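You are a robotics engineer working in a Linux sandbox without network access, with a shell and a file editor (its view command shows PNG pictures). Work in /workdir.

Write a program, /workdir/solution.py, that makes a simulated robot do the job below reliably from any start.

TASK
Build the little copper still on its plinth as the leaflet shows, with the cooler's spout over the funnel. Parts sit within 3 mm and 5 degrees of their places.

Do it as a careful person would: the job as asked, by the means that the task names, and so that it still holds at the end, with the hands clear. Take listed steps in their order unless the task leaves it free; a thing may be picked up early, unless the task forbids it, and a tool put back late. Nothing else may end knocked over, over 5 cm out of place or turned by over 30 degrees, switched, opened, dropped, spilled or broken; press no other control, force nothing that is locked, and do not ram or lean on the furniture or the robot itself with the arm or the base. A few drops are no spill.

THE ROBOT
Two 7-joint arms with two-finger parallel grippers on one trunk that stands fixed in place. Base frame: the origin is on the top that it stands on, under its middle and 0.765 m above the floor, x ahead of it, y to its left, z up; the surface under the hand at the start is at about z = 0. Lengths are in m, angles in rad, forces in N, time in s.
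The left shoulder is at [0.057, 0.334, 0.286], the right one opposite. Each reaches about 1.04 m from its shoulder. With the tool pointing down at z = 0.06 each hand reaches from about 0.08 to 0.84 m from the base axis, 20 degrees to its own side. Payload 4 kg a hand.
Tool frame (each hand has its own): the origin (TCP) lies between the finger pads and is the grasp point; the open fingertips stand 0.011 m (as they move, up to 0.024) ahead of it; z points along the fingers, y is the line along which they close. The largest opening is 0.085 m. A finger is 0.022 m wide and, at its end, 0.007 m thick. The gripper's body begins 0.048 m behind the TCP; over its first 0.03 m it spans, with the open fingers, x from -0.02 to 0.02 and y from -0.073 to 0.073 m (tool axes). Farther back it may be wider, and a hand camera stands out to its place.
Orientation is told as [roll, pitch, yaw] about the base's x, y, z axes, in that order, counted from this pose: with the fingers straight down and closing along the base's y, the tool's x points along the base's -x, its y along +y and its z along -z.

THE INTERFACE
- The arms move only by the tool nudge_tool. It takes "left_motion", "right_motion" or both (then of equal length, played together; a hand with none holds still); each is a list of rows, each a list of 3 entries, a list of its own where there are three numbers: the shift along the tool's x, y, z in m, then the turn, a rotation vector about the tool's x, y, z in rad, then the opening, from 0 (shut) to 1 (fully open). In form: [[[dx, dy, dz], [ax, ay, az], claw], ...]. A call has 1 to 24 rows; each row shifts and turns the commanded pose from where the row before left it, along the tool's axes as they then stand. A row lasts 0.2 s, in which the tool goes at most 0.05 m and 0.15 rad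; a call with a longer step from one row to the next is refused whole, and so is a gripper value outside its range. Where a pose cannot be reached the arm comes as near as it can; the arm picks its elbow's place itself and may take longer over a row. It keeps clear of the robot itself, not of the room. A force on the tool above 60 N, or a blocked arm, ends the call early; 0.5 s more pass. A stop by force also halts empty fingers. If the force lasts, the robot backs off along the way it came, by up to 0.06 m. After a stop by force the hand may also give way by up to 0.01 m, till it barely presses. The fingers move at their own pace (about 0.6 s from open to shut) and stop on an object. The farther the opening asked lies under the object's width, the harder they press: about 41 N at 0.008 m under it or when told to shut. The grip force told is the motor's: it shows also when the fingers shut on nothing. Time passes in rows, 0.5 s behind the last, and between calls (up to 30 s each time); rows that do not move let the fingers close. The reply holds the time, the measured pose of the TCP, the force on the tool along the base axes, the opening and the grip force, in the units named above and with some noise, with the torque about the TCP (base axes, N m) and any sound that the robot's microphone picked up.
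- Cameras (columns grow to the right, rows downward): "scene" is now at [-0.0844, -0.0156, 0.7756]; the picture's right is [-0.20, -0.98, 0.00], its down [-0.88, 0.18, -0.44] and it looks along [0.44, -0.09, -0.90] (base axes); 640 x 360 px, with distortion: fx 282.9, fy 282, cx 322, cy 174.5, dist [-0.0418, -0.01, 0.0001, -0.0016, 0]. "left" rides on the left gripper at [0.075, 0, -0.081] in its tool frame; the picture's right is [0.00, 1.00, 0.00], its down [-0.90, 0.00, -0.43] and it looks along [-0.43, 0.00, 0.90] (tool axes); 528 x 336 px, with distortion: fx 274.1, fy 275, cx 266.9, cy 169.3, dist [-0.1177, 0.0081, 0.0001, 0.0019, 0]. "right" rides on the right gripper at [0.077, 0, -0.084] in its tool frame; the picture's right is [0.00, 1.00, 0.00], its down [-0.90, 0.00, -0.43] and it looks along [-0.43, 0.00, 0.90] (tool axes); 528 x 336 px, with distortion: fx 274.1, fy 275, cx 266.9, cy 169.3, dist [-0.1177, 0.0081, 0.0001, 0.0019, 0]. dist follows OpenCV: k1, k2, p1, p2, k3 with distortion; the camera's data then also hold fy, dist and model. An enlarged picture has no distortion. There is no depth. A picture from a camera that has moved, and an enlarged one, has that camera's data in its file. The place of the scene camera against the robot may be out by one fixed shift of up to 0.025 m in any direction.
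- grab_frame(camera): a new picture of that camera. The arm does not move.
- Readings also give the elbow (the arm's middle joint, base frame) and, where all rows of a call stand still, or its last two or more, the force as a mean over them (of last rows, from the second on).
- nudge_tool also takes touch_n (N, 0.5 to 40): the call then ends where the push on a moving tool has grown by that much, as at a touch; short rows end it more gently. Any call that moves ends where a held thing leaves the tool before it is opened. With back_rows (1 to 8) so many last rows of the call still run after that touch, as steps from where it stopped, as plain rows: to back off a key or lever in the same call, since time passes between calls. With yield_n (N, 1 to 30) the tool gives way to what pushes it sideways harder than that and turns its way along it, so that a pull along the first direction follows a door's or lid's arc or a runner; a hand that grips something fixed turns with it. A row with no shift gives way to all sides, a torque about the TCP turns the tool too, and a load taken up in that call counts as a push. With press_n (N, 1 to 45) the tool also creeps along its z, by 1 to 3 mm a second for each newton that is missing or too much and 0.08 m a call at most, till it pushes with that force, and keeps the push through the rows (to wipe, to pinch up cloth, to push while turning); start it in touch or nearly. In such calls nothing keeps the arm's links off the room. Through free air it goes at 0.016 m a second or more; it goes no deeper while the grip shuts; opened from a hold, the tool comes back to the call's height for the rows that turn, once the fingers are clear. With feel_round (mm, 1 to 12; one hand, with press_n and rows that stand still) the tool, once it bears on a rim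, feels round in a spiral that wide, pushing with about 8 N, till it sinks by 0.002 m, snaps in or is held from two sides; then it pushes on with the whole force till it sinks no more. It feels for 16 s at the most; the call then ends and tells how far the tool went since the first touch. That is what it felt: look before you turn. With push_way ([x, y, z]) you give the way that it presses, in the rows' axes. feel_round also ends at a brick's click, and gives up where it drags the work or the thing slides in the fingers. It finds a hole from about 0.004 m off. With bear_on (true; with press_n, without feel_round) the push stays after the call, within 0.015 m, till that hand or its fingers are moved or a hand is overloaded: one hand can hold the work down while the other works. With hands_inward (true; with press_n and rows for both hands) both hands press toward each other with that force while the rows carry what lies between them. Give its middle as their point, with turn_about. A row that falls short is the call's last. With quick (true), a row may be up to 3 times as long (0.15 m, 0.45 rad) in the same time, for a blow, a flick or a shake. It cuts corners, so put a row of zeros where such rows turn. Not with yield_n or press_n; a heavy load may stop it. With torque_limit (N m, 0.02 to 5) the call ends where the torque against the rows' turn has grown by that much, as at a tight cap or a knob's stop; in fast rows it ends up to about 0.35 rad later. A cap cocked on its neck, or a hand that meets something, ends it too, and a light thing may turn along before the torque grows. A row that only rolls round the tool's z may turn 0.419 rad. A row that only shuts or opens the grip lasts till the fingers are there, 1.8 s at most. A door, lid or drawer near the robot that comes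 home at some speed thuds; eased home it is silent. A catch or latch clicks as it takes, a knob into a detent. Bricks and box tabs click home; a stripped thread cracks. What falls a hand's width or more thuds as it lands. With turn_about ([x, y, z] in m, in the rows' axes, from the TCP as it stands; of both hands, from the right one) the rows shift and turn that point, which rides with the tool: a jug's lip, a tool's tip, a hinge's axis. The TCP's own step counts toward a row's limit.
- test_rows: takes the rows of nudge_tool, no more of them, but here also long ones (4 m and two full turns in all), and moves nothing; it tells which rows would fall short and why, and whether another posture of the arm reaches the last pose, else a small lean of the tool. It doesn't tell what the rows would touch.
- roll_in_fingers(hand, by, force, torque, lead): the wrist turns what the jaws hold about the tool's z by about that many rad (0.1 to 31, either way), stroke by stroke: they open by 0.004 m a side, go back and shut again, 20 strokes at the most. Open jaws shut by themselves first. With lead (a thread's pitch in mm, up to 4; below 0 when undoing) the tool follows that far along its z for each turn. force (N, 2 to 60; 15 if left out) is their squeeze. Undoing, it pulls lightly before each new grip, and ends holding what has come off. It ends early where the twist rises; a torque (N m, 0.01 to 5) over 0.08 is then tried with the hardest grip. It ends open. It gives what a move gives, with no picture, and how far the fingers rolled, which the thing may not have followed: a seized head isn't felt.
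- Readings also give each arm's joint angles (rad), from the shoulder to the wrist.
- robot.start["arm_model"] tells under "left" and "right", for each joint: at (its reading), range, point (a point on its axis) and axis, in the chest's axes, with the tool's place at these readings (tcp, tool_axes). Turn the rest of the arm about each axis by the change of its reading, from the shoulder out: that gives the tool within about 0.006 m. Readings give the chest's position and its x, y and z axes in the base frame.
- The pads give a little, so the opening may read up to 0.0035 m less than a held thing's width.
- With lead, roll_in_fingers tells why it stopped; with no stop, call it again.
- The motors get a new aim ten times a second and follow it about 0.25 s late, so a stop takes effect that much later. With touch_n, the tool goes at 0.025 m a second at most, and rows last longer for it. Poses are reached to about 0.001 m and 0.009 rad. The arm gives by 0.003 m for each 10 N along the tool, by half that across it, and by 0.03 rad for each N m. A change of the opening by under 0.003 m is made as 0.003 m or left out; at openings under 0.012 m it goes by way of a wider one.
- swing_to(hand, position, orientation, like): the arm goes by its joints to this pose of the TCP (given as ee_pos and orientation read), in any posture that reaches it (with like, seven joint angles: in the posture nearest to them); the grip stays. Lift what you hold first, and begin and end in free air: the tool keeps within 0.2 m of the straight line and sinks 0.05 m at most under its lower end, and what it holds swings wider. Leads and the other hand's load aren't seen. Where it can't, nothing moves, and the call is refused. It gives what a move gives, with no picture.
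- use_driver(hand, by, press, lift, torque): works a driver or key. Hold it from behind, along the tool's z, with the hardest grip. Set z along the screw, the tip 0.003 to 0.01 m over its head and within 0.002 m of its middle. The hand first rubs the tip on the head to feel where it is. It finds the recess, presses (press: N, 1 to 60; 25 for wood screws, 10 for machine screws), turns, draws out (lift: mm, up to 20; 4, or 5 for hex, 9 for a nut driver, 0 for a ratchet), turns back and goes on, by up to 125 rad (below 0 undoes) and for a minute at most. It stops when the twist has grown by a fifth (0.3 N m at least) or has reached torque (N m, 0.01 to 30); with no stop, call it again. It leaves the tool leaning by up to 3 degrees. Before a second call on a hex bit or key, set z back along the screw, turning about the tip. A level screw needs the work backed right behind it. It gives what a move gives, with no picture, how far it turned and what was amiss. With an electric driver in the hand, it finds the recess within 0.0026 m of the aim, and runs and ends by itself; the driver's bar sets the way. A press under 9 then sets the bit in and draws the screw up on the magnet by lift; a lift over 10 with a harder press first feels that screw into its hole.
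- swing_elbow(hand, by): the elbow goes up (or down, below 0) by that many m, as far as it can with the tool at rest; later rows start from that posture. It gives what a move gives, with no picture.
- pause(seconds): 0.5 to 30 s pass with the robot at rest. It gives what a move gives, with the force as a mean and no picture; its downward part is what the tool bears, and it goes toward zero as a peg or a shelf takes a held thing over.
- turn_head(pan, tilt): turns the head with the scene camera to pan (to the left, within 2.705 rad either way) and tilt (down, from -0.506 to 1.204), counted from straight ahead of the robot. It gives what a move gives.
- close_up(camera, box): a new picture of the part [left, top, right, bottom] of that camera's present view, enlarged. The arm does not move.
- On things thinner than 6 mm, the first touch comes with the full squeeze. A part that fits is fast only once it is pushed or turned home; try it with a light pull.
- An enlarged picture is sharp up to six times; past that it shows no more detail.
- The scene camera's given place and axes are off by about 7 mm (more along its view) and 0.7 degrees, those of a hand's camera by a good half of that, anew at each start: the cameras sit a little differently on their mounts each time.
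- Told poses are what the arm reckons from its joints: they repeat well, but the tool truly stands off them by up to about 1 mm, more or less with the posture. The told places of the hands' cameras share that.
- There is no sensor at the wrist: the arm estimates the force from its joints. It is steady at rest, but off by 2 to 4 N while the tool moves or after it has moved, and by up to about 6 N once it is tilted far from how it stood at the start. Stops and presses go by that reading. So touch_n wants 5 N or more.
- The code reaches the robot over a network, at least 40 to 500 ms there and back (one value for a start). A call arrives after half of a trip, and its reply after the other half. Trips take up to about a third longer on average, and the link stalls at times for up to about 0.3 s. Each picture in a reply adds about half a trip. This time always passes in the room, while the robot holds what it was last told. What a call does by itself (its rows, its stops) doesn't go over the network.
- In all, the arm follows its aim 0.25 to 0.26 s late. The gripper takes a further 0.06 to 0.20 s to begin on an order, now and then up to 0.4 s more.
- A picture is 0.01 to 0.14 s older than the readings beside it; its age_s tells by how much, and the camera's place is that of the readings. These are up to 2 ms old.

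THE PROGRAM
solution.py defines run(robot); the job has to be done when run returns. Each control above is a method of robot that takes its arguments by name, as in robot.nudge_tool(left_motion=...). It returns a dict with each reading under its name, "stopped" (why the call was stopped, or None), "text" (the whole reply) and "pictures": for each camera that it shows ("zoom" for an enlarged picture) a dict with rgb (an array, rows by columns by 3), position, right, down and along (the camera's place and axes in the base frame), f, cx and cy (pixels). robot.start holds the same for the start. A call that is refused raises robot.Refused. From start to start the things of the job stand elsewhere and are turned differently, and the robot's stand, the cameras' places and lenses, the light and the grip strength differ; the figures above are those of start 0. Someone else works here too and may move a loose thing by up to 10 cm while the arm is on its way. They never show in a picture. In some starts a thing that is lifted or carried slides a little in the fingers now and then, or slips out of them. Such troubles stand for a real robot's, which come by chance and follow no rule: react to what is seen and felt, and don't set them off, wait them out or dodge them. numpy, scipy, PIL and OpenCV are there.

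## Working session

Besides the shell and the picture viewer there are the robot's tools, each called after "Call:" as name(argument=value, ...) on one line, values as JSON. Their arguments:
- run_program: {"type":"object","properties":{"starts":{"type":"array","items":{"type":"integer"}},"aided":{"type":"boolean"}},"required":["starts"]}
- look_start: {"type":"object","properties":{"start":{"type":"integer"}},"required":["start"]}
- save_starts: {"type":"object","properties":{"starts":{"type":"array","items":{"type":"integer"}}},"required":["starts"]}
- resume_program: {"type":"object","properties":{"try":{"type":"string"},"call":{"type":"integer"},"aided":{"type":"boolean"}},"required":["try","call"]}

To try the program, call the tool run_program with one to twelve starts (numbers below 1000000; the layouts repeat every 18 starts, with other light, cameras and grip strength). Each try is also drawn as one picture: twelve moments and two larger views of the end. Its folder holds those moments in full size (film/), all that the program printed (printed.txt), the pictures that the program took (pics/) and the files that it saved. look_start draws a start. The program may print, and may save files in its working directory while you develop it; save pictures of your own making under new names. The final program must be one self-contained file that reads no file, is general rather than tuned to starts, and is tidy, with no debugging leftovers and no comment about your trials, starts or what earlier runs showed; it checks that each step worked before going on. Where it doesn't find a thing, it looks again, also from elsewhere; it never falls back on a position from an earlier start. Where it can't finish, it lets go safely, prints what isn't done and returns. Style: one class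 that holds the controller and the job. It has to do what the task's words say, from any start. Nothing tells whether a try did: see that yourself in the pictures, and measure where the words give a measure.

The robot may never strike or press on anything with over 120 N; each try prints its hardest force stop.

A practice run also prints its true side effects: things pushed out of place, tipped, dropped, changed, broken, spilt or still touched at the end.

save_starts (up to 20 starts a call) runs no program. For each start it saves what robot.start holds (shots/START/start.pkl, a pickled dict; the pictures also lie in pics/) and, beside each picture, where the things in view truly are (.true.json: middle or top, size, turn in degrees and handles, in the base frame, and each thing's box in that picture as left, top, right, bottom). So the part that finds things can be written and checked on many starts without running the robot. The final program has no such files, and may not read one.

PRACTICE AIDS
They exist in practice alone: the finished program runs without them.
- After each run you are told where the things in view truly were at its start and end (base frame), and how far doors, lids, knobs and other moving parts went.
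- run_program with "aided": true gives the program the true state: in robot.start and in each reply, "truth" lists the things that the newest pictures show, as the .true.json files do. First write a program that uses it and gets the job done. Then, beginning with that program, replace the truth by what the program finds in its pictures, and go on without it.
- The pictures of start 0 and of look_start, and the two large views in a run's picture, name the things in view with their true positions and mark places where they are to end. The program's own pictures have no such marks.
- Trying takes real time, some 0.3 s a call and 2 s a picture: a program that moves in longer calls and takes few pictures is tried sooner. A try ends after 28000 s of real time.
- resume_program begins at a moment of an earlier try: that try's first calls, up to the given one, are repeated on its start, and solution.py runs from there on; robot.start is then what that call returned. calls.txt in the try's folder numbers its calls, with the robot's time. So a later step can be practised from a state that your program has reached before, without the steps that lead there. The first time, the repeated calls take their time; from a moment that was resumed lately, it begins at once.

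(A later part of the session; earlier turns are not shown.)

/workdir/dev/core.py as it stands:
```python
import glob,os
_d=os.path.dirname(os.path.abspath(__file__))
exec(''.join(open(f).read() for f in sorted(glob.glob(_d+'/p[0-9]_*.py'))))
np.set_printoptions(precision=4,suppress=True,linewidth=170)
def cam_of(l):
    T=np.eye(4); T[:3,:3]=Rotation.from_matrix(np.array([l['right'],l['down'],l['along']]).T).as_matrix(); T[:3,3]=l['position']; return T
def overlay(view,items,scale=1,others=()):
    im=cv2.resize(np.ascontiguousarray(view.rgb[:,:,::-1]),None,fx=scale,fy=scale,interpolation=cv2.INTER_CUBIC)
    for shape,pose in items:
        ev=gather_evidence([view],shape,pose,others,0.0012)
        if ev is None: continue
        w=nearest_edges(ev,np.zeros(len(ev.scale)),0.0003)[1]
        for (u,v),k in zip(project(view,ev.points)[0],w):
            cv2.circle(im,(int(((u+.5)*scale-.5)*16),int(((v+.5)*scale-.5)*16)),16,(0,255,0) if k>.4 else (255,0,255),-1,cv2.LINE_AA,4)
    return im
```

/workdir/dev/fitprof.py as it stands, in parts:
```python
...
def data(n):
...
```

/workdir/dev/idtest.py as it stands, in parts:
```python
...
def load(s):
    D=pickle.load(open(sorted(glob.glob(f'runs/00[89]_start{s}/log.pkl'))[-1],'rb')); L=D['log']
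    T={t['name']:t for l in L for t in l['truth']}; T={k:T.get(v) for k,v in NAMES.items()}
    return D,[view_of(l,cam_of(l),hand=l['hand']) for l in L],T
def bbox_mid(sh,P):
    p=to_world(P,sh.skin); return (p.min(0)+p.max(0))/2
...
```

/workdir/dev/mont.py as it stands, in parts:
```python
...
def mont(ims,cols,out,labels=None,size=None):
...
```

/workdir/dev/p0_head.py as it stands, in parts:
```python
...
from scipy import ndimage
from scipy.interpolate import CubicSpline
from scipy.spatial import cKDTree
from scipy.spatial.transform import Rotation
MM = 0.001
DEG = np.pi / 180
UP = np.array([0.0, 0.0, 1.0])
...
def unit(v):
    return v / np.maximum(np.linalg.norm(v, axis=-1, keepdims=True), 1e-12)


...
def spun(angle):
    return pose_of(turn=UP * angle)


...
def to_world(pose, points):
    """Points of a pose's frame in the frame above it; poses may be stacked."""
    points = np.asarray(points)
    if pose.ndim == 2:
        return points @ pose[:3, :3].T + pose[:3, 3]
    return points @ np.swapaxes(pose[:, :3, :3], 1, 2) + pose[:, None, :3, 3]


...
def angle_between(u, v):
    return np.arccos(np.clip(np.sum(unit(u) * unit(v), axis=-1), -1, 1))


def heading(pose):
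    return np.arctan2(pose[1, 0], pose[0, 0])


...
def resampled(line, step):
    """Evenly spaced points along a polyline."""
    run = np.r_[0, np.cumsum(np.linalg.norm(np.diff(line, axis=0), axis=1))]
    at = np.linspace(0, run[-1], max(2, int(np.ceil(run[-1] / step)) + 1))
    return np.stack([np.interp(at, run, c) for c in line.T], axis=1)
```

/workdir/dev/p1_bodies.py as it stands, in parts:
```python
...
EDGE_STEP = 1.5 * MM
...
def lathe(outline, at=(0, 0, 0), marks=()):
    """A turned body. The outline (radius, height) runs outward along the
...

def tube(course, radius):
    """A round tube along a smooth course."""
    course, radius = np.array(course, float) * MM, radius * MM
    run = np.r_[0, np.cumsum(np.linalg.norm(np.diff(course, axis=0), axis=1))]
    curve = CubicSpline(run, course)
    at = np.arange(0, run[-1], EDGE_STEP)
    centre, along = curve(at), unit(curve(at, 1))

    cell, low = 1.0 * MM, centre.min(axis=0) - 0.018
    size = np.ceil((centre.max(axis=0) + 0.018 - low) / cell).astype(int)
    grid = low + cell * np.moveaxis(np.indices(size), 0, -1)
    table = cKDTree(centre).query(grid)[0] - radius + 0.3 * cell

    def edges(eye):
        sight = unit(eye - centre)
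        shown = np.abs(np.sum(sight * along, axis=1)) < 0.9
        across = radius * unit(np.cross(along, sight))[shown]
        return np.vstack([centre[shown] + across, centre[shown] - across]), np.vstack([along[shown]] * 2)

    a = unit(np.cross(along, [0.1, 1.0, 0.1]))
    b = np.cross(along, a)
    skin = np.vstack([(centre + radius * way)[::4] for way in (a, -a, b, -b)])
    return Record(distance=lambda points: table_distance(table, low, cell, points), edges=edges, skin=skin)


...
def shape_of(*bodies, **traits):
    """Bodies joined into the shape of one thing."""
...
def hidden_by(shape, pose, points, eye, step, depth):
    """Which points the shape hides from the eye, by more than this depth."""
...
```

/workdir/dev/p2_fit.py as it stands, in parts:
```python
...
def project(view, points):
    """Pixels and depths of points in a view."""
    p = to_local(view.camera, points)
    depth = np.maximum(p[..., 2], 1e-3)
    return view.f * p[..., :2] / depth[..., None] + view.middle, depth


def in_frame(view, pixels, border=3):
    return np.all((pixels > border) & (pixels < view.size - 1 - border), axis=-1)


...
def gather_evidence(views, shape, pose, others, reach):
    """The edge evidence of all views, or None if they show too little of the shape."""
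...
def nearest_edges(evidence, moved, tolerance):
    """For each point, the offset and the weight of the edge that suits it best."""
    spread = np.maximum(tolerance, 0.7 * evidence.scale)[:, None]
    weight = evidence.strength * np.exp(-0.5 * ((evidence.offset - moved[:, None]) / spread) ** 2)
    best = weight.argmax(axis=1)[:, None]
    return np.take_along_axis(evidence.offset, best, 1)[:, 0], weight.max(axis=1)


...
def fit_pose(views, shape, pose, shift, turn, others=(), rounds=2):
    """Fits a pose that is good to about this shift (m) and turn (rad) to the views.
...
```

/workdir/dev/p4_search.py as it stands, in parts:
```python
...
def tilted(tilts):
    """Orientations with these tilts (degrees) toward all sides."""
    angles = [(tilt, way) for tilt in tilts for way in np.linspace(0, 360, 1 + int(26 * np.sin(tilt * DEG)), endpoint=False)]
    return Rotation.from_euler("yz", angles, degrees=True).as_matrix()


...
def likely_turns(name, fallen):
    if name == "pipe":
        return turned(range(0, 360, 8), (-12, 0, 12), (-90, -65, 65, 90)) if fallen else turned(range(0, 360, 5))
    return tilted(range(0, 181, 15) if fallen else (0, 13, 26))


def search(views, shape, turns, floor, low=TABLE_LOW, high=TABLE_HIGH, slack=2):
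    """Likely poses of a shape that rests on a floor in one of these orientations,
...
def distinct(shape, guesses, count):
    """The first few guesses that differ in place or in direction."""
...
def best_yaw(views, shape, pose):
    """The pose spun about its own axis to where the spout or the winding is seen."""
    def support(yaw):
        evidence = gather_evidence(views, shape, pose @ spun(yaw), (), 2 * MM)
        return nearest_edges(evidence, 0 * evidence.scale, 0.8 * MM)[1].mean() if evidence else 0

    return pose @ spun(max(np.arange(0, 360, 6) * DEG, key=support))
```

```bash
cd /workdir && cat > dev/id2.py <<'E'
import sys; sys.path.insert(0,'dev')
from idtest import *
def ready(s):
    D,V,T=load(s); c,poses=pickle.load(open(f'/tmp/cal{s}.pkl','rb'))
    for v in V: v.camera=v.camera@c[v.hand]
    return D,V,T,poses
def err(n,P,T):
    t=T[n]
    if t is None: return (999,999)
    tilt=angle_between(P[:3,2],UP)/DEG
    return np.linalg.norm(bbox_mid(SHAPES[n],P)-t['centre'])*1000, tilt-t.get('tilt',0)
if __name__=='__main__':
  for s in map(int,sys.argv[1:]):
    D,V,T,poses=ready(s); V=V[:7]+V[10:17]
    print('==',s)
    for n in SEATS:
        sh=SHAPES[n]; t0=time.time()
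        G=distinct(sh,search(V,sh,likely_turns(n,False),0.005),4); t1=time.time(); out=[]
        for g in G:
            P=best_yaw(V,sh,g.pose) if n in('tub','coil') else g.pose
            r=fit_pose(V,sh,P,.003,.15); e=err(n,r.pose,T)
            out.append('%.2f/%.2f%s(%.0f,%.0f)'%(g.score,r.support,'*' if e[0]<4 else ' ',*e))
        print('%-11s tilt %3.0f'%(n,T[n].get('tilt',0) if T[n] else -1),' '.join(out),'%.0f+%.0fs'%(t1-t0,time.time()-t1),flush=True)
E
export OMP_NUM_THREADS=1 OPENBLAS_NUM_THREADS=1
(python dev/id2.py 2 5 > /tmp/o1.txt 2>&1 &  python dev/id2.py 9 12 > /tmp/o2.txt 2>&1; wait); cat /tmp/o1.txt /tmp/o2.txt
```

```text
== 2
lamp        tilt  25 0.30/0.41 (323,-19) 0.30/0.56*(1,-1) 0.26/0.36 (304,-14) 0.23/0.41 (241,6) 5+0s
flask       tilt  54 0.20/0.35 (114,-38) 0.19/0.31 (72,-18) 0.19/0.35 (134,-48) 0.19/0.35 (108,-52) 2+0s
wick        tilt   0 0.35/0.60*(1,2) 0.30/0.38 (51,6) 0.27/0.54 (35,12) 0.23/0.28 (636,14) 2+0s
funnel      tilt   0 0.48/0.50*(1,27) 0.31/0.46 (440,22) 0.28/0.26 (345,6) 2+0s
stove       tilt  11 0.33/0.59 (760,-11) 0.29/0.50*(2,1) 0.26/0.31 (253,-10) 0.26/0.51 (763,-5) 3+1s
pedestal    tilt   0 0.30/0.59*(2,0) 0.30/0.45 (10,23) 0.25/0.38 (124,12) 0.24/0.41 (8,21) 5+1s
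boiler      tilt  21 0.17/0.45 (4,2) 0.16/0.24 (828,-9) 0.15/0.25 (771,5) 0.14/0.24 (837,5) 3+1s
tub         tilt   0 0.34/0.63 (4,1) 0.26/0.67*(3,1) 0.25/0.67*(3,1) 0.25/0.63*(4,1) 4+8s
seal        tilt   0 0.32/0.58*(1,2) 0.28/0.42 (290,1) 0.26/0.33 (631,29) 0.25/0.33 (630,26) 2+0s
coil        tilt   0 0.26/0.46*(2,0) 0.19/0.23 (203,13) 0.18/0.26 (343,6) 0.18/0.28 (630,9) 5+22s
column      tilt   0 0.37/0.57*(1,0) 0.24/0.33 (255,7) 0.24/0.37 (251,7) 0.23/0.39 (535,3) 2+0s
basket      tilt   0 0.36/0.52*(2,0) 0.34/0.38 (340,5) 0.33/0.39 (361,3) 0.32/0.37 (210,3) 2+1s
head        tilt   0 0.41/0.64*(1,0) 0.19/0.26 (107,8) 4+0s
pipe        tilt   0 0.21/0.47*(2,1) 0.17/0.23 (131,1) 0.16/0.27 (96,2) 0.16/0.29 (112,4) 10+1s
thermometer tilt   0 0.42/0.66*(1,1) 0.40/0.57 (510,31) 0.39/0.47 (53,12) 0.31/0.45 (74,13) 2+0s
== 5
lamp        tilt   0 0.34/0.71*(2,1) 0.30/0.37 (289,15) 0.29/0.42 (296,7) 0.28/0.42 (177,23) 4+0s
flask       tilt   0 0.36/0.62*(1,0) 0.24/0.36 (420,8) 0.20/0.30 (476,31) 2+0s
wick        tilt   0 0.35/0.57 (28,9) 0.32/0.65*(3,2) 0.32/0.37 (144,20) 0.27/0.32 (677,14) 2+0s
funnel      tilt  59 0.29/0.28 (633,-44) 0.27/0.32 (301,-44) 0.26/0.33 (273,-38) 0.25/0.29 (631,-35) 2+1s
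stove       tilt   0 0.35/0.54 (789,22) 0.31/0.55*(2,0) 2+0s
pedestal    tilt  83 0.22/0.34 (800,-59) 0.19/0.31 (805,-55) 0.19/0.25 (114,-77) 0.18/0.29 (852,-57) 2+0s
boiler      tilt   0 0.32/0.57*(3,0) 2+0s
tub         tilt  19 0.24/0.59 (23,-0) 0.22/0.60 (8,-0) 0.19/0.42 (778,-17) 0.17/0.37 (783,-7) 3+8s
seal        tilt   0 0.37/0.68*(2,1) 0.32/0.41 (283,6) 0.28/0.53 (4,7) 0.25/0.35 (147,29) 3+0s
coil        tilt  17 0.22/0.55 (4,1) 0.21/0.29 (568,-3) 0.19/0.30 (518,-1) 0.19/0.25 (213,-10) 2+20s
column      tilt  15 0.31/0.64*(2,0) 0.25/0.36 (284,-12) 0.24/0.36 (201,-9) 0.23/0.35 (292,6) 2+0s
basket      tilt   0 0.41/0.59*(2,0) 0.34/0.41 (205,4) 0.31/0.40 (329,4) 0.29/0.40 (354,6) 2+1s
head        tilt   0 0.40/0.60*(2,0) 3+0s
pipe        tilt   0 0.24/0.50*(2,1) 0.17/0.25 (133,4) 0.16/0.24 (124,3) 0.16/0.27 (110,2) 9+1s
thermometer tilt   0 0.50/0.74*(2,6) 0.36/0.69*(2,8) 0.35/0.41 (121,20) 0.33/0.40 (149,6) 2+0s
== 9
lamp        tilt   0 0.33/0.49*(1,4) 0.31/0.39 (413,6) 0.29/0.42 (427,16) 0.24/0.29 (275,6) 4+1s
flask       tilt   0 0.37/0.67*(1,0) 0.23/0.34 (119,15) 3+0s
wick        tilt   0 0.34/0.60*(3,1) 0.30/0.37 (74,15) 0.26/0.38 (656,24) 0.23/0.22 (474,29) 2+0s
funnel      tilt  59 0.27/0.32 (12,-28) 0.26/0.35 (113,-46) 0.26/0.30 (159,-38) 0.26/0.28 (398,-30) 2+0s
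stove       tilt   0 0.32/0.45*(2,1) 0.29/0.45 (707,1) 0.25/0.31 (226,3) 0.20/0.57 (706,1) 3+0s
pedestal    tilt  83 0.24/0.39 (183,-57) 0.23/0.35 (184,-61) 0.22/0.29 (709,-62) 0.19/0.28 (184,-74) 4+1s
boiler      tilt  16 0.21/0.51 (5,2) 0.14/0.25 (766,5) 0.14/0.24 (766,12) 0.13/0.22 (753,0) 3+1s
tub         tilt   0 0.35/0.63*(2,1) 0.24/0.38 (705,3) 0.23/0.63*(2,1) 0.21/0.34 (14,33) 3+5s
seal        tilt   0 0.33/0.50*(3,4) 0.31/0.39 (305,15) 0.28/0.39 (650,32) 0.26/0.35 (652,11) 3+0s
coil        tilt   0 0.29/0.51*(2,1) 0.20/0.24 (202,9) 0.20/0.26 (204,13) 0.19/0.24 (640,5) 4+19s
column      tilt   0 0.36/0.48*(2,1) 0.24/0.38 (225,2) 0.23/0.33 (233,22) 0.23/0.30 (186,3) 2+0s
basket      tilt   0 0.36/0.40 (327,3) 0.34/0.46*(1,1) 0.32/0.38 (351,8) 0.31/0.36 (202,7) 2+1s
head        tilt   0 0.41/0.64*(1,0) 3+0s
pipe        tilt   0 0.24/0.51*(3,1) 0.18/0.31 (96,2) 0.18/0.25 (205,6) 0.17/0.29 (106,4) 11+1s
thermometer tilt   0 0.47/0.55*(2,6) 0.41/0.48 (75,9) 0.34/0.45*(2,13) 0.28/0.38 (645,27) 2+0s
== 12
lamp        tilt   0 0.32/0.71*(1,1) 0.26/0.40 (282,5) 0.26/0.31 (274,8) 0.24/0.29 (509,3) 4+0s
flask       tilt   0 0.25/0.40*(3,4) 0.23/0.37 (384,12) 0.19/0.24 (232,26) 0.18/0.30 (149,15) 2+0s
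wick        tilt 134 0.34/0.62 (70,-124) 0.32/0.44 (6,-122) 0.31/0.36 (188,-120) 0.23/0.30 (712,-122) 2+0s
funnel      tilt   0 0.51/0.57*(1,3) 0.27/0.26 (548,24) 3+0s
stove       tilt  14 0.30/0.45 (744,-11) 0.28/0.40 (210,-11) 0.25/0.56*(1,0) 0.21/0.52 (744,-11) 4+1s
pedestal    tilt   0 0.27/0.48*(2,7) 0.25/0.30 (138,10) 0.22/0.53*(1,0) 0.21/0.36 (140,14) 3+1s
boiler      tilt  19 0.21/0.60*(3,1) 0.15/0.22 (713,7) 0.14/0.23 (687,14) 0.14/0.21 (694,5) 2+1s
tub         tilt   0 0.31/0.54 (4,1) 0.26/0.53 (7,4) 0.23/0.50 (20,1) 0.21/0.54 (4,1) 3+9s
seal        tilt   0 0.38/0.72*(1,1) 0.29/0.40 (275,15) 0.25/0.36 (175,15) 0.24/0.31 (423,23) 2+0s
coil        tilt   0 0.26/0.46*(2,0) 0.21/0.30 (630,14) 0.18/0.28 (356,8) 0.18/0.26 (214,5) 2+21s
column      tilt   0 0.41/0.73*(1,0) 0.25/0.37 (212,8) 0.24/0.36 (145,10) 2+0s
basket      tilt   0 0.38/0.66*(1,0) 0.32/0.39 (173,6) 0.30/0.37 (290,6) 0.29/0.42 (173,14) 2+0s
head        tilt   0 0.35/0.48*(1,1) 0.19/0.29 (95,7) 2+0s
pipe        tilt   0 0.22/0.39*(2,2) 0.16/0.19 (134,4) 0.16/0.20 (197,7) 0.15/0.25 (115,1) 8+1s
thermometer tilt   0 0.46/0.80*(0,3) 0.37/0.38 (183,29) 0.35/0.51 (547,15) 0.33/0.43 (118,13) 2+0s
```

```bash
cd /workdir && cat > dev/id3.py <<'E'
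import sys; sys.path.insert(0,'dev')
from id2 import *
def true_pose(V,n,T):
    """best fitted pose near the truth"""
    sh=SHAPES[n]; t=T[n]; c=np.array(t['centre']); tilt=t.get('tilt',0)
    turns=likely_turns(n,False) if n=='pipe' else tilted([tilt])
    lowz=t['foot_top_z'][0] if 'foot_top_z' in t else c[2]-t['size'][2]/2
    G=distinct(sh,search(V,sh,turns,lowz,c[:2]-.016,c[:2]+.015),3); R=[]
    for g in G:
        P=fit_pose(V,sh,g.pose,.003,.15).pose
        P=best_yaw(V,sh,P) if n in('tub','coil') else P
        R.append(fit_pose(V,sh,P,.002,.1))
    return max(R,key=lambda r:r.support-0.01*err(n,r.pose,T)[0])
def colour(V,sh,P):
    out=[]
    for v in V:
        p=to_world(P,sh.skin); px=project(v,p)[0]; ok=in_frame(v,px)
        if ok.mean()<.9: continue
        ok&=~hidden_by(sh,P,p,v.camera[:3,3],.001,.0002); px=np.round(px[ok]).astype(int); out.append(v.rgb[px[:,1],px[:,0]])
    return np.median(np.vstack(out),axis=0) if out else np.zeros(3)
if __name__=='__main__':
  for s in map(int,sys.argv[1:]):
    D,V,T,poses=ready(s); V=V[:7]+V[10:17]; res={}
    for n in SEATS:
        if T[n] is None: continue
        r=true_pose(V,n,T); res[n]=(r.pose,r.support,err(n,r.pose,T),colour(V,SHAPES[n],r.pose),T[n])
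    pickle.dump(res,open(f'/tmp/true{s}.pkl','wb'))
E
export OMP_NUM_THREADS=1 OPENBLAS_NUM_THREADS=1
time (python dev/id3.py 2 3 4 5 7 8 > /tmp/o1.txt 2>&1 &  python dev/id3.py 9 11 12 13 14 15 > /tmp/o2.txt 2>&1; wait); cat /tmp/o1.txt /tmp/o2.txt
python - <<'E'
import pickle,numpy as np,cv2
S=[2,3,4,5,7,8,9,11,12,13,14,15]; R={s:pickle.load(open(f'/tmp/true{s}.pkl','rb')) for s in S}
names=list(R[2])
print(S)
for n in names:
    print('%-11s'%n,' '.join('%.2f(%2.0f,%3.0f)'%(R[s][n][1],*R[s][n][2]) if n in R[s] else '     --     ' for s in S))
for n in names:
    print('%-11s'%n,' '.join('%3d,%3d,%3d'%tuple(R[s][n][3]) if n in R[s] else '     --    ' for s in S))
E
```

```text
[2, 3, 4, 5, 7, 8, 9, 11, 12, 13, 14, 15]
lamp        0.56( 1, -1) 0.63( 0,  1) 0.63( 1,  0) 0.72( 2,  1) 0.59( 3,  1) 0.57( 2,  2) 0.49( 1,  4) 0.71( 1,  2) 0.72( 1,  1) 0.64( 1,  3) 0.65( 2,  3) 0.68( 1,  2)
flask       0.54( 5, -0) 0.68( 2, -0) 0.57( 3,  0) 0.62( 1,  0) 0.64( 1,  0) 0.58( 1,  1) 0.68( 1,  0) 0.53( 0,  0) 0.41( 2,  4) 0.54( 1,  1) 0.56( 2,  0) 0.60( 1,  1)
wick        0.61( 1,  2) 0.53( 0,  2) 0.51( 1,  1) 0.66( 3,  2) 0.49( 3,  4) 0.59( 2,  4) 0.60( 4,  1) 0.70( 1,  2) 0.72( 2,  2) 0.64( 2,  3) 0.65( 1,  2) 0.69( 1,  2)
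funnel      0.54( 5, 24) 0.65( 1,  1) 0.63( 3,  2) 0.34(13,  7) 0.64( 1,  1) 0.67( 2,  1) 0.66( 5,  1) 0.55( 2, 20) 0.57( 2,  4) 0.59( 1,  2) 0.56( 3, 22) 0.61( 5,  2)
stove       0.50( 2,  1) 0.49( 1,  1) 0.66( 1,  1) 0.55( 2,  0) 0.67( 4,  1) 0.49( 2,  0) 0.45( 2,  1) 0.59( 1, -0) 0.56( 1,  1) 0.58( 4,  1) 0.47( 1,  0) 0.52( 1, -0)
pedestal    0.59( 2,  0) 0.61( 4, -1) 0.53( 6,  1) 0.56( 6, -0) 0.65( 1,  0) 0.60( 2,  0) 0.67( 6, -1) 0.60( 1,  0) 0.53( 1,  0) 0.56( 1,  0) 0.50( 4, -1) 0.61( 1,  0)
boiler      0.45( 4,  2) 0.67( 1,  0) 0.69( 1,  0) 0.57( 3,  0) 0.67( 1,  0) 0.52( 2,  1) 0.51( 5,  2) 0.64( 1,  0) 0.60( 3,  1) 0.49( 2,  1) 0.54( 2,  1) 0.55( 1,  1)
tub         0.67( 3,  1) 0.68( 2,  1) 0.50(20,  0) 0.60( 8, -0) 0.58(10,  0) 0.64(30,  0) 0.63( 2,  1) 0.62(26,  0) 0.54( 4,  1) 0.58(31,  0) 0.66( 3,  1) 0.08(20,  4)
seal        0.58( 1,  2) 0.62( 0,  2) 0.63( 1,  1) 0.68( 2,  1) 0.57( 2,  1) 0.62( 2,  2) 0.50( 3,  4) 0.66( 1,  2) 0.72( 1,  1) 0.66( 1, -0) 0.60( 1,  3) 0.61( 1,  1)
coil        0.49( 2,  0) 0.52( 1,  1) 0.50( 3,  0) 0.52( 3, -1) 0.48( 2,  1) 0.49( 2,  0) 0.53( 2,  1) 0.50( 1,  0) 0.48( 0,  1) 0.48( 0,  0) 0.49( 2,  1) 0.50( 1,  1)
column      0.58( 1,  0) 0.65( 0,  0) 0.67( 1,  0) 0.64( 2,  0) 0.53( 2,  0) 0.67( 2,  0) 0.48( 2,  1) 0.66( 0,  0) 0.73( 1,  0) 0.62( 0,  0) 0.61( 1,  0) 0.62( 1,  0)
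basket      0.52( 2,  0) 0.63( 1,  1) 0.62( 1,  0) 0.59( 2,  0) 0.52( 2,  0) 0.53( 2,  0) 0.46( 1,  1) 0.58( 1,  0) 0.66( 1,  0) 0.51( 1,  0) 0.48( 2,  1) 0.56( 1,  0)
head        0.64( 1,  0) 0.66( 1,  0) 0.55( 3,  0) 0.60( 2,  0) 0.62( 2,  0) 0.60( 3,  0) 0.64( 1,  0) 0.58( 1,  0) 0.48( 1,  1) 0.53( 1,  0) 0.55( 2,  0) 0.54( 1,  1)
pipe        0.47( 2,  1) 0.49( 2,  1) 0.47( 2,  1) 0.50( 2,  1) 0.50( 2,  2) 0.51( 2,  1) 0.51( 3,  1) 0.49( 2,  0) 0.43( 2,  0) 0.49( 2,  1) 0.50( 3,  1) 0.49( 2,  1)
thermometer 0.67( 1,  0) 0.60( 1,  3) 0.67( 1,  2) 0.75( 2,  3) 0.56( 2,  4) 0.70( 2,  2) 0.58( 3,  2) 0.72( 1,  5) 0.80( 0,  2) 0.75( 2,  1) 0.72( 1,  4) 0.75( 1,  2)
lamp        180,130, 86 129, 91, 52 136, 82, 45 137, 96, 58 192,134, 75 119, 87, 50 138,101, 64 170,116, 69 139, 96, 58 139, 92, 52 132, 95, 51 154,104, 64
flask        95, 97,153  92, 95,144 128,100,132  77, 84,134 112,119,156  81, 84,132  86,101,168  72, 80,136 105,102,145  77, 76,120 106,103,142  66, 78,132
wick        172,160,160 188,182,185 200,173,159 191,172,170 252,242,236 160,142,138 186,178,190 215,187,186 179,156,153 163,158,165 163,158,157 197,185,189
funnel      228,207,193 166,147,129 174,160,141 244,222,196 200,179,158 188,171,162 242,228,223 194,168,155 175,173,177 187,160,142 205,185,164 190,171,158
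stove        55, 46, 45  51, 43, 42  60, 46, 42  61, 53, 52  91, 72, 66  56, 47, 48  79, 70, 74  80, 62, 61  58, 49, 51  56, 47, 49  61, 50, 48  68, 57, 56
pedestal    126, 74, 46 135, 86, 59   0,  0,  0 162, 96, 64 151, 93, 57 103, 70, 51 146, 95, 73 118, 78, 57 114, 79, 61 107, 63, 41 145, 84, 53 104, 68, 47
boiler      154, 75, 44 144, 67, 40 156, 65, 34 145, 69, 40 224,103, 56 129, 63, 38 172, 89, 58 182, 83, 50 158, 75, 45 124, 59, 37 149, 67, 38 169, 78, 46
tub         142, 50, 25 102, 35, 19  90, 31, 20 143, 54, 29 119, 45, 25 115, 43, 22 109, 42, 32 146, 50, 34 139, 50, 31 128, 47, 21 150, 50, 23  74, 68, 68
seal        184,171,166 204,202,201 213,198,189 172,162,151 255,248,233 160,151,146 200,192,194 223,211,205 184,170,165 177,163,163 172,164,152 208,194,188
coil        118,101, 93  85, 69, 60  93, 76, 65 166,139,130 127,101, 83 102, 86, 84 109, 92, 89 122, 95, 83 121,106, 95 105, 86, 81 116, 94, 79 108, 93, 83
column      107, 51, 31  63, 40, 34  64, 36, 26 116, 47, 29  97, 53, 35  55, 33, 26 132, 74, 49  88, 51, 41  67, 38, 33  71, 40, 33 125, 63, 37  80, 46, 35
basket      112, 94,128  96, 86,129 104, 77,107 114, 98,136 153,124,170 109, 96,125 128,116,167 144,112,155 109, 92,130 116, 99,124 120,105,130 133,108,143
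head        148, 75, 55 140, 70, 45 124, 57, 38 150, 70, 45 147, 70, 42 127, 64, 46 165, 86, 61 140, 63, 44 140, 72, 54 122, 59, 42 134, 62, 43 126, 65, 46
pipe        151, 90, 53 108, 65, 35 120, 73, 36 159, 99, 55 134, 79, 41 144, 83, 47 154, 96, 59 143, 84, 52 143, 94, 59 147, 88, 51 161, 94, 53 143, 92, 55
thermometer 160,152,150 197,186,186 155,132,130 171,164,162 236,221,208 145,133,138 189,186,199 190,175,170 157,151,162 148,140,145 178,175,171 185,168,174
real	1m26.316s
user	2m44.834s
sys	0m0.460s
```

```bash
cd /workdir && cat > dev/crop.py <<'E'
import sys; sys.path.insert(0,'dev')
from id2 import *
def crops(V,sh,P,size=380,n=4,raw=False):
    out=[]
    for v in V:
        px,d=project(v,to_world(P,sh.centre)); r=int(v.f*sh.reach/d*1.05)+2
        if not in_frame(v,px,r*.6): continue
        k=size/(2*r); im=overlay(v,[] if raw else [(sh,P)],k); im=cv2.copyMakeBorder(im,size,size,size,size,cv2.BORDER_CONSTANT)
        x,y=(px*k).astype(int)+size-size//2; out.append(im[y:y+size,x:x+size])
    return out[:n]
if __name__=='__main__':
    n=sys.argv[1]; ims=[]
    for s in map(int,sys.argv[2:]):
        D,V,T,poses=ready(s); P=pickle.load(open(f'/tmp/true{s}.pkl','rb'))[n][0]; print(T[n],heading(P)/DEG,P[:3,3])
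        ims+=crops(V,SHAPES[n],P)
    mont(ims,4,'/tmp/a.png')
E
python dev/crop.py tub 3 9 11
```

```text
{'name': 'little cooler tub', 'centre': [0.352, -0.314, 0.042], 'size': [0.058, 0.09, 0.067], 'yaw': -3.0, 'tilt': 0, 'foot_top_z': [0.008, 0.075]} -3.5176036905720096 [ 0.3544 -0.2985  0.0077]
{'name': 'little cooler tub', 'centre': [0.296, -0.466, 0.042], 'size': [0.058, 0.09, 0.067], 'yaw': 0.0, 'tilt': 0, 'foot_top_z': [0.008, 0.075]} -12.691378915743723 [ 0.2979 -0.4512  0.0079]
{'name': 'little cooler tub', 'centre': [0.237, -0.359, 0.042], 'size': [0.058, 0.09, 0.067], 'yaw': 74.0, 'tilt': 0, 'foot_top_z': [0.008, 0.075]} -55.92452362500265 [ 0.2221 -0.3547  0.0077]
```

View /tmp/a.png

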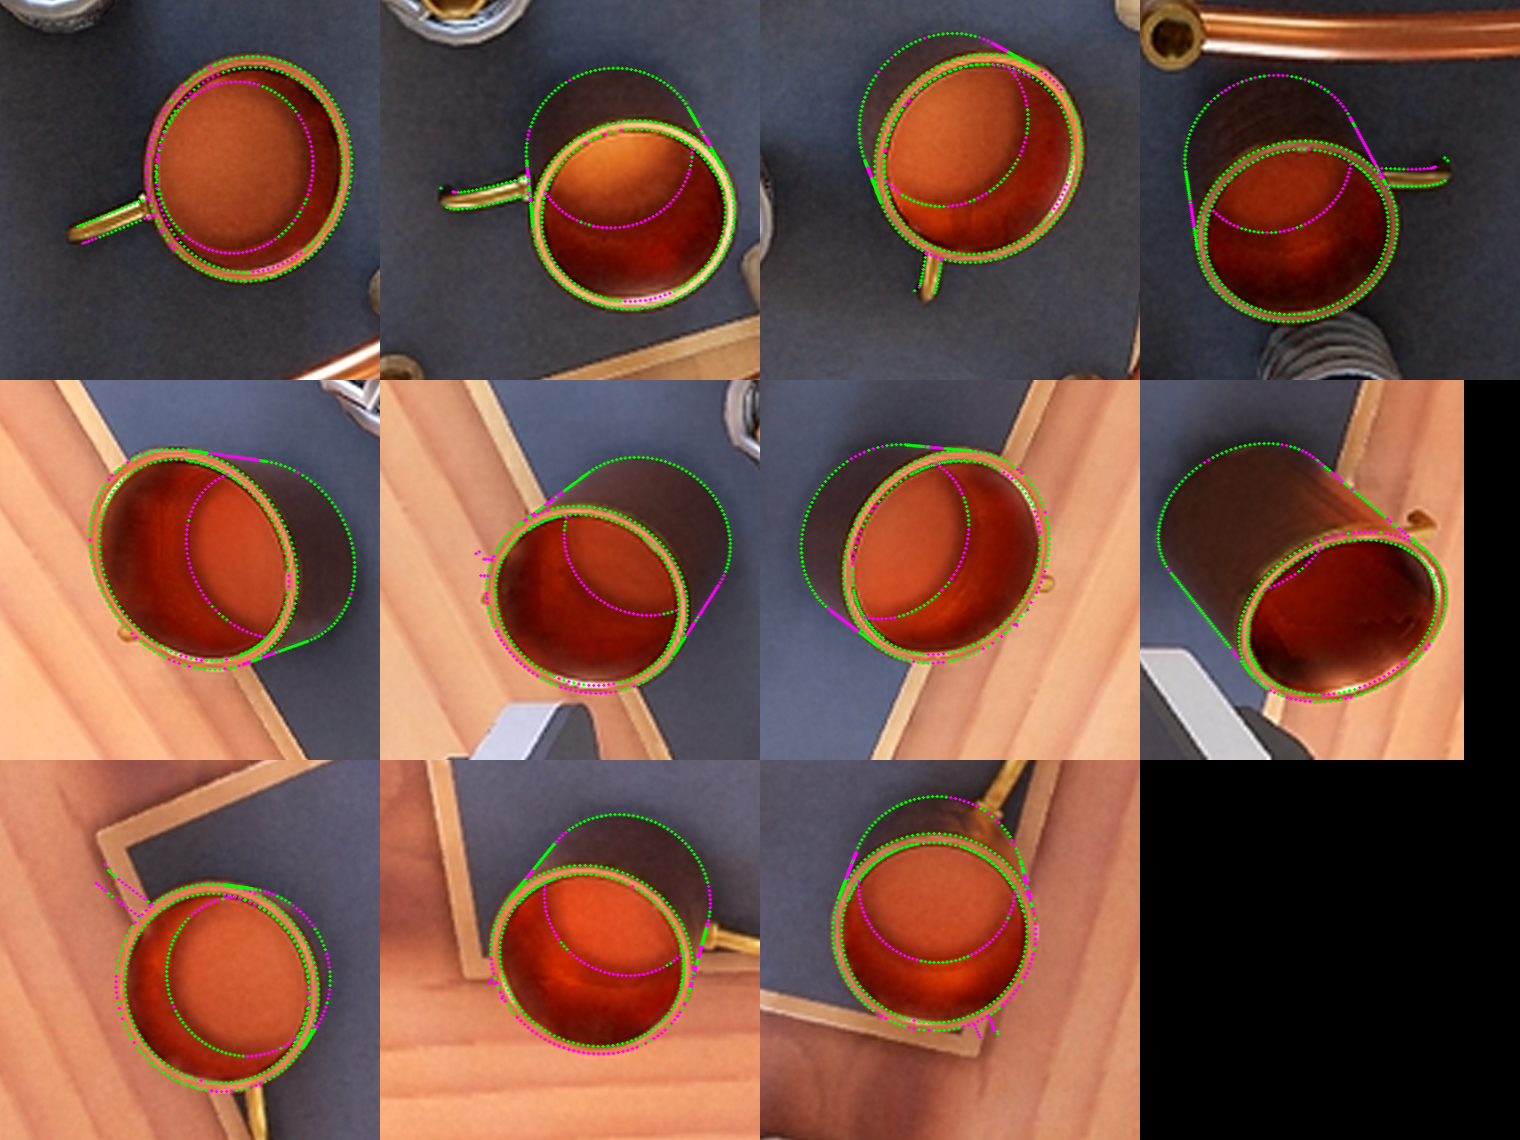

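```bash
cd /workdir && python dev/crop.py coil 3 9 11 && cp /tmp/a.png /tmp/b.png && python - <<'E'
import pickle,numpy as np
for s in [2,3,4,5,7,8,9,11,12,13,14,15]:
    R=pickle.load(open(f'/tmp/true{s}.pkl','rb'))
    o=[]
    for n in ('coil','pipe','tub'):
        P,t=R[n][0],R[n][4]; o.append('%s %6.1f %6.1f d=%6.1f tilt %d'%(n,np.degrees(np.arctan2(P[1,0],P[0,0])),t['yaw'],(np.degrees(np.arctan2(P[1,0],P[0,0]))-t['yaw']+180)%360-180,t['tilt']))
    print(s,*o,R['pipe'][4]['centre'],R['pipe'][4]['size'],R['pipe'][4]['foot_top_z'],np.round(R['pipe'][0][:3,3],4))
print(R['coil'][4])
E
```

```text
{'name': 'cooling coil', 'centre': [0.271, -0.322, 0.045], 'size': [0.05, 0.05, 0.074], 'yaw': -91.0, 'tilt': 0, 'foot_top_z': [0.008, 0.082]} -115.08773130652779 [ 0.2716 -0.3233  0.0076]
{'name': 'cooling coil', 'centre': [0.271, -0.372, 0.045], 'size': [0.05, 0.05, 0.074], 'yaw': -91.0, 'tilt': 0, 'foot_top_z': [0.008, 0.082]} -82.34713009106068 [ 0.2719 -0.3741  0.0085]
{'name': 'cooling coil', 'centre': [0.356, -0.372, 0.045], 'size': [0.05, 0.05, 0.074], 'yaw': 89.0, 'tilt': 0, 'foot_top_z': [0.008, 0.082]} 70.21139420547925 [ 0.3573 -0.3722  0.0075]
2 coil  -86.7  -91.0 d=   4.3 tilt 0 pipe  -90.9  -91.0 d=   0.1 tilt 0 tub  -75.9  -76.0 d=   0.1 tilt 0 [0.414, -0.279, 0.051] [0.157, 0.017, 0.086] [0.008, 0.094] [ 0.4142 -0.2812  0.007 ]
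3 coil -115.1  -91.0 d= -24.1 tilt 0 pipe  -91.3  -91.0 d=  -0.3 tilt 0 tub   -3.5   -3.0 d=  -0.5 tilt 0 [0.414, -0.329, 0.051] [0.157, 0.017, 0.086] [0.008, 0.094] [ 0.416  -0.3303  0.0066]
4 coil   58.8   86.0 d= -27.2 tilt 0 pipe  -90.7  -91.0 d=   0.3 tilt 0 tub   16.0  -76.0 d=  92.0 tilt 0 [0.414, -0.379, 0.051] [0.157, 0.017, 0.086] [0.008, 0.094] [ 0.413  -0.3807  0.009 ]
5 coil  167.3   89.0 d=  78.3 tilt 17 pipe  -90.5  -91.0 d=   0.5 tilt 0 tub  149.0  149.0 d=  -0.0 tilt 19 [0.414, -0.279, 0.051] [0.157, 0.017, 0.086] [0.008, 0.094] [ 0.4127 -0.281   0.0065]
7 coil    7.4    0.0 d=   7.4 tilt 0 pipe  -90.1  -91.0 d=   0.9 tilt 0 tub  -14.0   33.0 d= -47.0 tilt 0 [0.414, -0.379, 0.051] [0.157, 0.017, 0.086] [0.008, 0.094] [ 0.4108 -0.3794  0.0078]
8 coil  -12.0   -9.0 d=  -3.0 tilt 0 pipe  -91.4  -91.0 d=  -0.4 tilt 0 tub   77.7  -76.0 d= 153.7 tilt 0 [0.414, -0.229, 0.051] [0.157, 0.017, 0.086] [0.008, 0.094] [ 0.4137 -0.2293  0.0064]
9 coil  -82.3  -91.0 d=   8.7 tilt 0 pipe  -90.8  -91.0 d=   0.2 tilt 0 tub  -12.7    0.0 d= -12.7 tilt 0 [0.414, -0.379, 0.051] [0.157, 0.017, 0.086] [0.008, 0.094] [ 0.4154 -0.3813  0.006 ]
11 coil   70.2   89.0 d= -18.8 tilt 0 pipe  -88.8  -89.0 d=   0.2 tilt 0 tub  -55.9   74.0 d=-129.9 tilt 0 [0.413, -0.271, 0.051] [0.157, 0.017, 0.086] [0.008, 0.094] [ 0.4143 -0.2713  0.0062]
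12 coil  -88.3  -91.0 d=   2.7 tilt 0 pipe  -90.9  -91.0 d=   0.1 tilt 0 tub  -76.1  -76.0 d=  -0.1 tilt 0 [0.414, -0.279, 0.051] [0.157, 0.017, 0.086] [0.008, 0.094] [ 0.4143 -0.2789  0.0058]
13 coil  -85.2  -89.0 d=   3.8 tilt 0 pipe  -88.6  -89.0 d=   0.4 tilt 0 tub  -85.8  106.0 d= 168.2 tilt 0 [0.413, -0.219, 0.051] [0.157, 0.017, 0.086] [0.008, 0.094] [ 0.4137 -0.22    0.0066]
14 coil  -10.6    9.0 d= -19.6 tilt 0 pipe  -90.8  -91.0 d=   0.2 tilt 0 tub  -76.0  -76.0 d=  -0.0 tilt 0 [0.414, -0.279, 0.051] [0.157, 0.017, 0.086] [0.008, 0.094] [ 0.4116 -0.2807  0.0063]
15 coil -110.2  -91.0 d= -19.2 tilt 0 pipe  -90.7  -91.0 d=   0.3 tilt 0 tub   61.7  174.0 d=-112.3 tilt 0 [0.414, -0.279, 0.051] [0.157, 0.017, 0.086] [0.008, 0.094] [ 0.413  -0.2803  0.0062]
{'name': 'cooling coil', 'centre': [0.271, -0.272, 0.045], 'size': [0.05, 0.05, 0.074], 'yaw': -91.0, 'tilt': 0, 'foot_top_z': [0.008, 0.082]}
```

View /tmp/b.png

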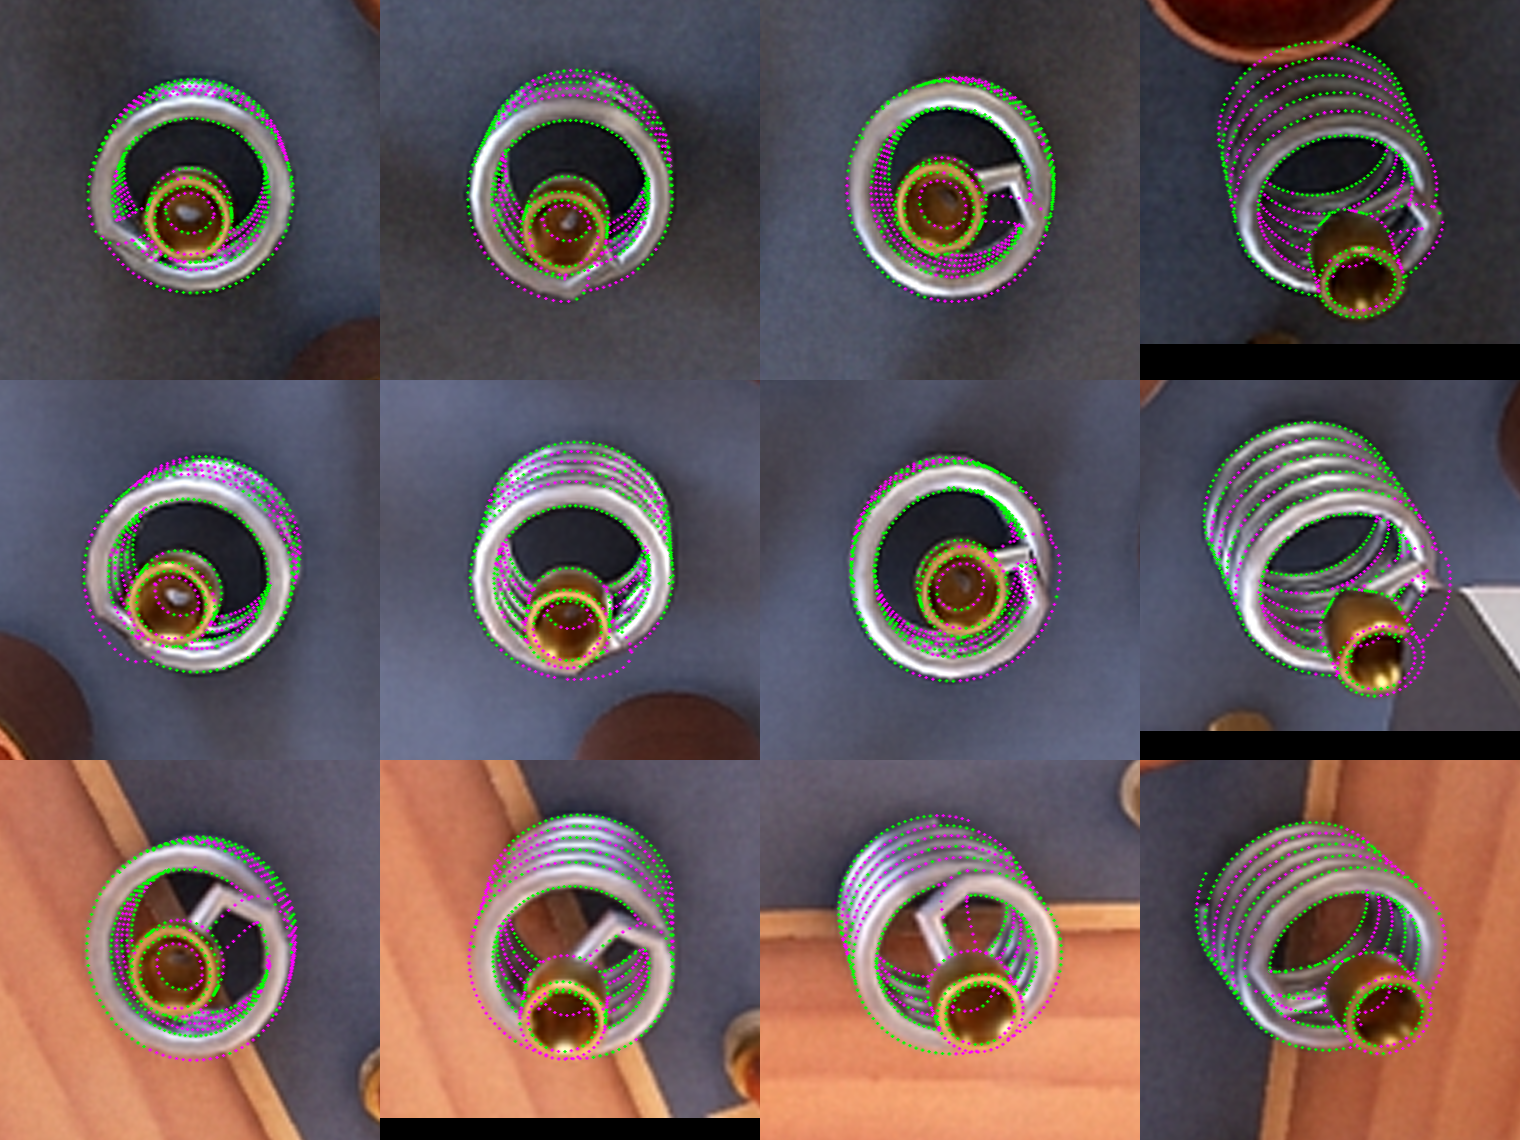

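```bash
cd /workdir && python - <<'E'
s=open('dev/p1_bodies.py').read()
old=s[s.index('def tube('):s.index('    cell, low = 1.0 * MM, centre.min')]
new='''def bezier(*controls):
    """Points on the Bezier curve of these control points."""
    points, share = np.array(controls, float)[:, None], np.linspace(0, 1, 33)[:, None]
    while len(points) > 1:
        points = points[:-1] * (1 - share) + points[1:] * share
    return points[0]


def tube(course, radius):
    """A round tube along a polyline."""
    centre, radius = resampled(np.array(course, float) * MM, EDGE_STEP), radius * MM
    along = unit(np.gradient(centre, axis=0))

'''
s=s.replace(old,new); open('dev/p1_bodies.py','w').write(s)
s=open('dev/p0_head.py').read().replace("from scipy.interpolate import CubicSpline\n",""); open('dev/p0_head.py','w').write(s)
E
cat > dev/optkit.py <<'E'
import sys; sys.path.insert(0,'dev')
from id2 import *
def coil(p):
    a=np.linspace(0,10*np.pi,81); helix=np.c_[p['R']*np.cos(a),p['R']*np.sin(a),p['z0']+(p['z1']-p['z0'])*a/a[-1]]
    socket=lathe([(0,p['s0']),(3.8,p['s0']),(p['sr'],p['s1']),(p['sr'],74),(p['si'],74),(5.7,71),(5.7,60),(0,60)])
    return shape_of(socket,tube([*helix,(p['ax'],p['ay'],p['az']),(p['bx'],p['by'],p['bz'])],p['r']))
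def tub(p):
    body=lathe([(0,0),(20,0),(21.5,2),(21.5,p['f']),(29,p['f']),(29,67),(p['ri']+.3,67),(p['ri'],65.5),(p['ri'],p['floor']),(0,p['floor'])])
    sp=tube(bezier((0,-29,p['z0']),(0,-p['y1'],p['z1']),(0,-p['y2'],p['z2']),(0,-p['y3'],p['z3'])),p['r'])
    return shape_of(body,sp)
def pipe(p):
    low=lathe([(0,0),(3.8,0),(5,2),(5,11),(8.5,11),(8.5,p['c0']),(5.8,p['c0']),(5.8,22),(0,22)],at=(70,0,0))
    high=lathe([(0,52),(3.8,52),(5,54),(5,63),(8.5,63),(8.5,68.5),(p['ro'],68.5),(p['ro'],p['top']),(p['ri'],p['top']),(3.6,p['top']-2.5),(3.6,72),(0,72)],at=(-70,0,0))
    bow=tube(bezier((70,0,p['z0']),(p['x1'],0,p['z1']),(p['x2'],0,p['z2']),(-62,0,p['z3'])),p['r'])
    return shape_of(low,high,bow)
P0=dict(coil=dict(R=22,z0=3,z1=46.75,s0=50,s1=60,sr=9.6,si=7.7,ax=12,ay=10,az=50,bx=0,by=0,bz=52,r=2.9),
 tub=dict(f=7,ri=26.2,floor=12,z0=17.5,y1=48,z1=18,y2=58,z2=16,y3=58,z3=2.8,r=2.8),
 pipe=dict(c0=18,ro=8,ri=5.2,top=86,z0=18,x1=68,z1=62,x2=-5,z2=93,z3=72.5,r=5.6))
for n in sys.argv[1:]:
    make=globals()[n]; p=dict(P0[n]); data=[]
    for s in (2,3,7,8,11,12,13,14,15):
        D,V,T,_=ready(s); t=T[n]
        if t['tilt']>1: continue
        V=V[10:17]; P=spun(t['yaw']*DEG); P[:3,3]=t['centre']; P[:3,3]-=P[:3,:3]@make(p).centre; P[2,3]=t['foot_top_z'][0]
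        V=[v for v in V if in_frame(v,project(v,P[:3,3])[0],-10)]
        for v in V: v.rgb=None
        data.append([V,P])
    def refit(sh):
        for d in data: d[1]=fit_pose(d[0],sh,d[1],[.002,.002,.00005],[.0005,.0005,.004]).pose
    def value(p,tol):
        sh=make(p); tot=0;cnt=0
        for V,P in data:
            ev=gather_evidence(V,sh,P,(),.003); w=nearest_edges(ev,0*ev.scale,tol)[1]; tot+=(w-.3).sum(); cnt+=len(w)
        return tot/len(data),tot/cnt+.3
    for step,tol in ((2,.0012),(1,.0008),(.5,.0005),(.25,.0004)):
        refit(make(p)); best=value(p,tol)
        for k in p:
            st=step*(.25 if k in('r','R','sr','si','ri','ro') else 1)
            for sg in (1,-1):
                moved=False
                for _ in range(4):
                    q=dict(p); q[k]+=sg*st; v=value(q,tol)
                    if v[0]>best[0]+.05: p,best,moved=q,v,True
                    else: break
                if moved: break
        print(n,step,np.array(best),p,flush=True)
E
export OMP_NUM_THREADS=1 OPENBLAS_NUM_THREADS=1
time (python dev/optkit.py coil > /tmp/o1.txt 2>&1 &  python dev/optkit.py tub pipe > /tmp/o2.txt 2>&1; wait); cat /tmp/o1.txt /tmp/o2.txt
```

```text
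coil 2 [1400.7414    0.7024] {'R': 22, 'z0': 5, 'z1': 46.75, 's0': 50, 's1': 60, 'sr': 9.6, 'si': 7.7, 'ax': 14, 'ay': 10, 'az': 50, 'bx': -2, 'by': -2, 'bz': 50, 'r': 2.4}
coil 1 [1088.207     0.6156] {'R': 22, 'z0': 3, 'z1': 47.75, 's0': 50, 's1': 60, 'sr': 9.6, 'si': 7.45, 'ax': 14, 'ay': 9, 'az': 51, 'bx': -2, 'by': -2, 'bz': 49, 'r': 2.65}
coil 0.5 [857.7224   0.5525] {'R': 21.875, 'z0': 3.5, 'z1': 47.25, 's0': 50, 's1': 59.0, 'sr': 9.725, 'si': 7.45, 'ax': 13.0, 'ay': 9.5, 'az': 51, 'bx': -2, 'by': -2, 'bz': 49, 'r': 2.65}
coil 0.25 [867.8765   0.555 ] {'R': 21.9375, 'z0': 3.5, 'z1': 47.25, 's0': 50, 's1': 59.5, 'sr': 9.6625, 'si': 7.45, 'ax': 13.25, 'ay': 9.5, 'az': 50.75, 'bx': -2, 'by': -1.75, 'bz': 49.25, 'r': 2.65}
tub 2 [1023.1288    0.7431] {'f': 7, 'ri': 26.2, 'floor': 8, 'z0': 21.5, 'y1': 46, 'z1': 18, 'y2': 62, 'z2': 16, 'y3': 58, 'z3': 0.7999999999999998, 'r': 2.8}
tub 1 [872.9886   0.6817] {'f': 7, 'ri': 26.2, 'floor': 11, 'z0': 21.5, 'y1': 46, 'z1': 18, 'y2': 62, 'z2': 17, 'y3': 58, 'z3': 1.7999999999999998, 'r': 2.55}
tub 0.5 [762.1191   0.6332] {'f': 7.5, 'ri': 26.2, 'floor': 11.5, 'z0': 21.5, 'y1': 46, 'z1': 18, 'y2': 62, 'z2': 17, 'y3': 58, 'z3': 1.7999999999999998, 'r': 2.55}
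tub 0.25 [762.7842   0.6335] {'f': 7.5, 'ri': 26.2, 'floor': 11.25, 'z0': 21.5, 'y1': 46.25, 'z1': 18, 'y2': 62, 'z2': 17, 'y3': 57.75, 'z3': 1.7999999999999998, 'r': 2.55}
pipe 2 [639.8504   0.6673] {'c0': 18, 'ro': 8, 'ri': 6.2, 'top': 84, 'z0': 14, 'x1': 68, 'z1': 62, 'x2': -7, 'z2': 93, 'z3': 72.5, 'r': 5.6}
pipe 1 [487.0908   0.5876] {'c0': 18, 'ro': 8.25, 'ri': 5.2, 'top': 83, 'z0': 14, 'x1': 68, 'z1': 61, 'x2': -8, 'z2': 93, 'z3': 72.5, 'r': 5.6}
pipe 0.5 [362.612    0.5156] {'c0': 18, 'ro': 8.125, 'ri': 5.075, 'top': 83, 'z0': 15.5, 'x1': 68, 'z1': 60.5, 'x2': -8.5, 'z2': 92.0, 'z3': 72.5, 'r': 5.725}
pipe 0.25 [369.2002   0.5188] {'c0': 17.75, 'ro': 8.125, 'ri': 5.075, 'top': 83, 'z0': 16.0, 'x1': 68.25, 'z1': 60.5, 'x2': -8.25, 'z2': 92.0, 'z3': 72.5, 'r': 5.725}
real	2m11.582s
user	3m54.283s
sys	0m0.583s
```

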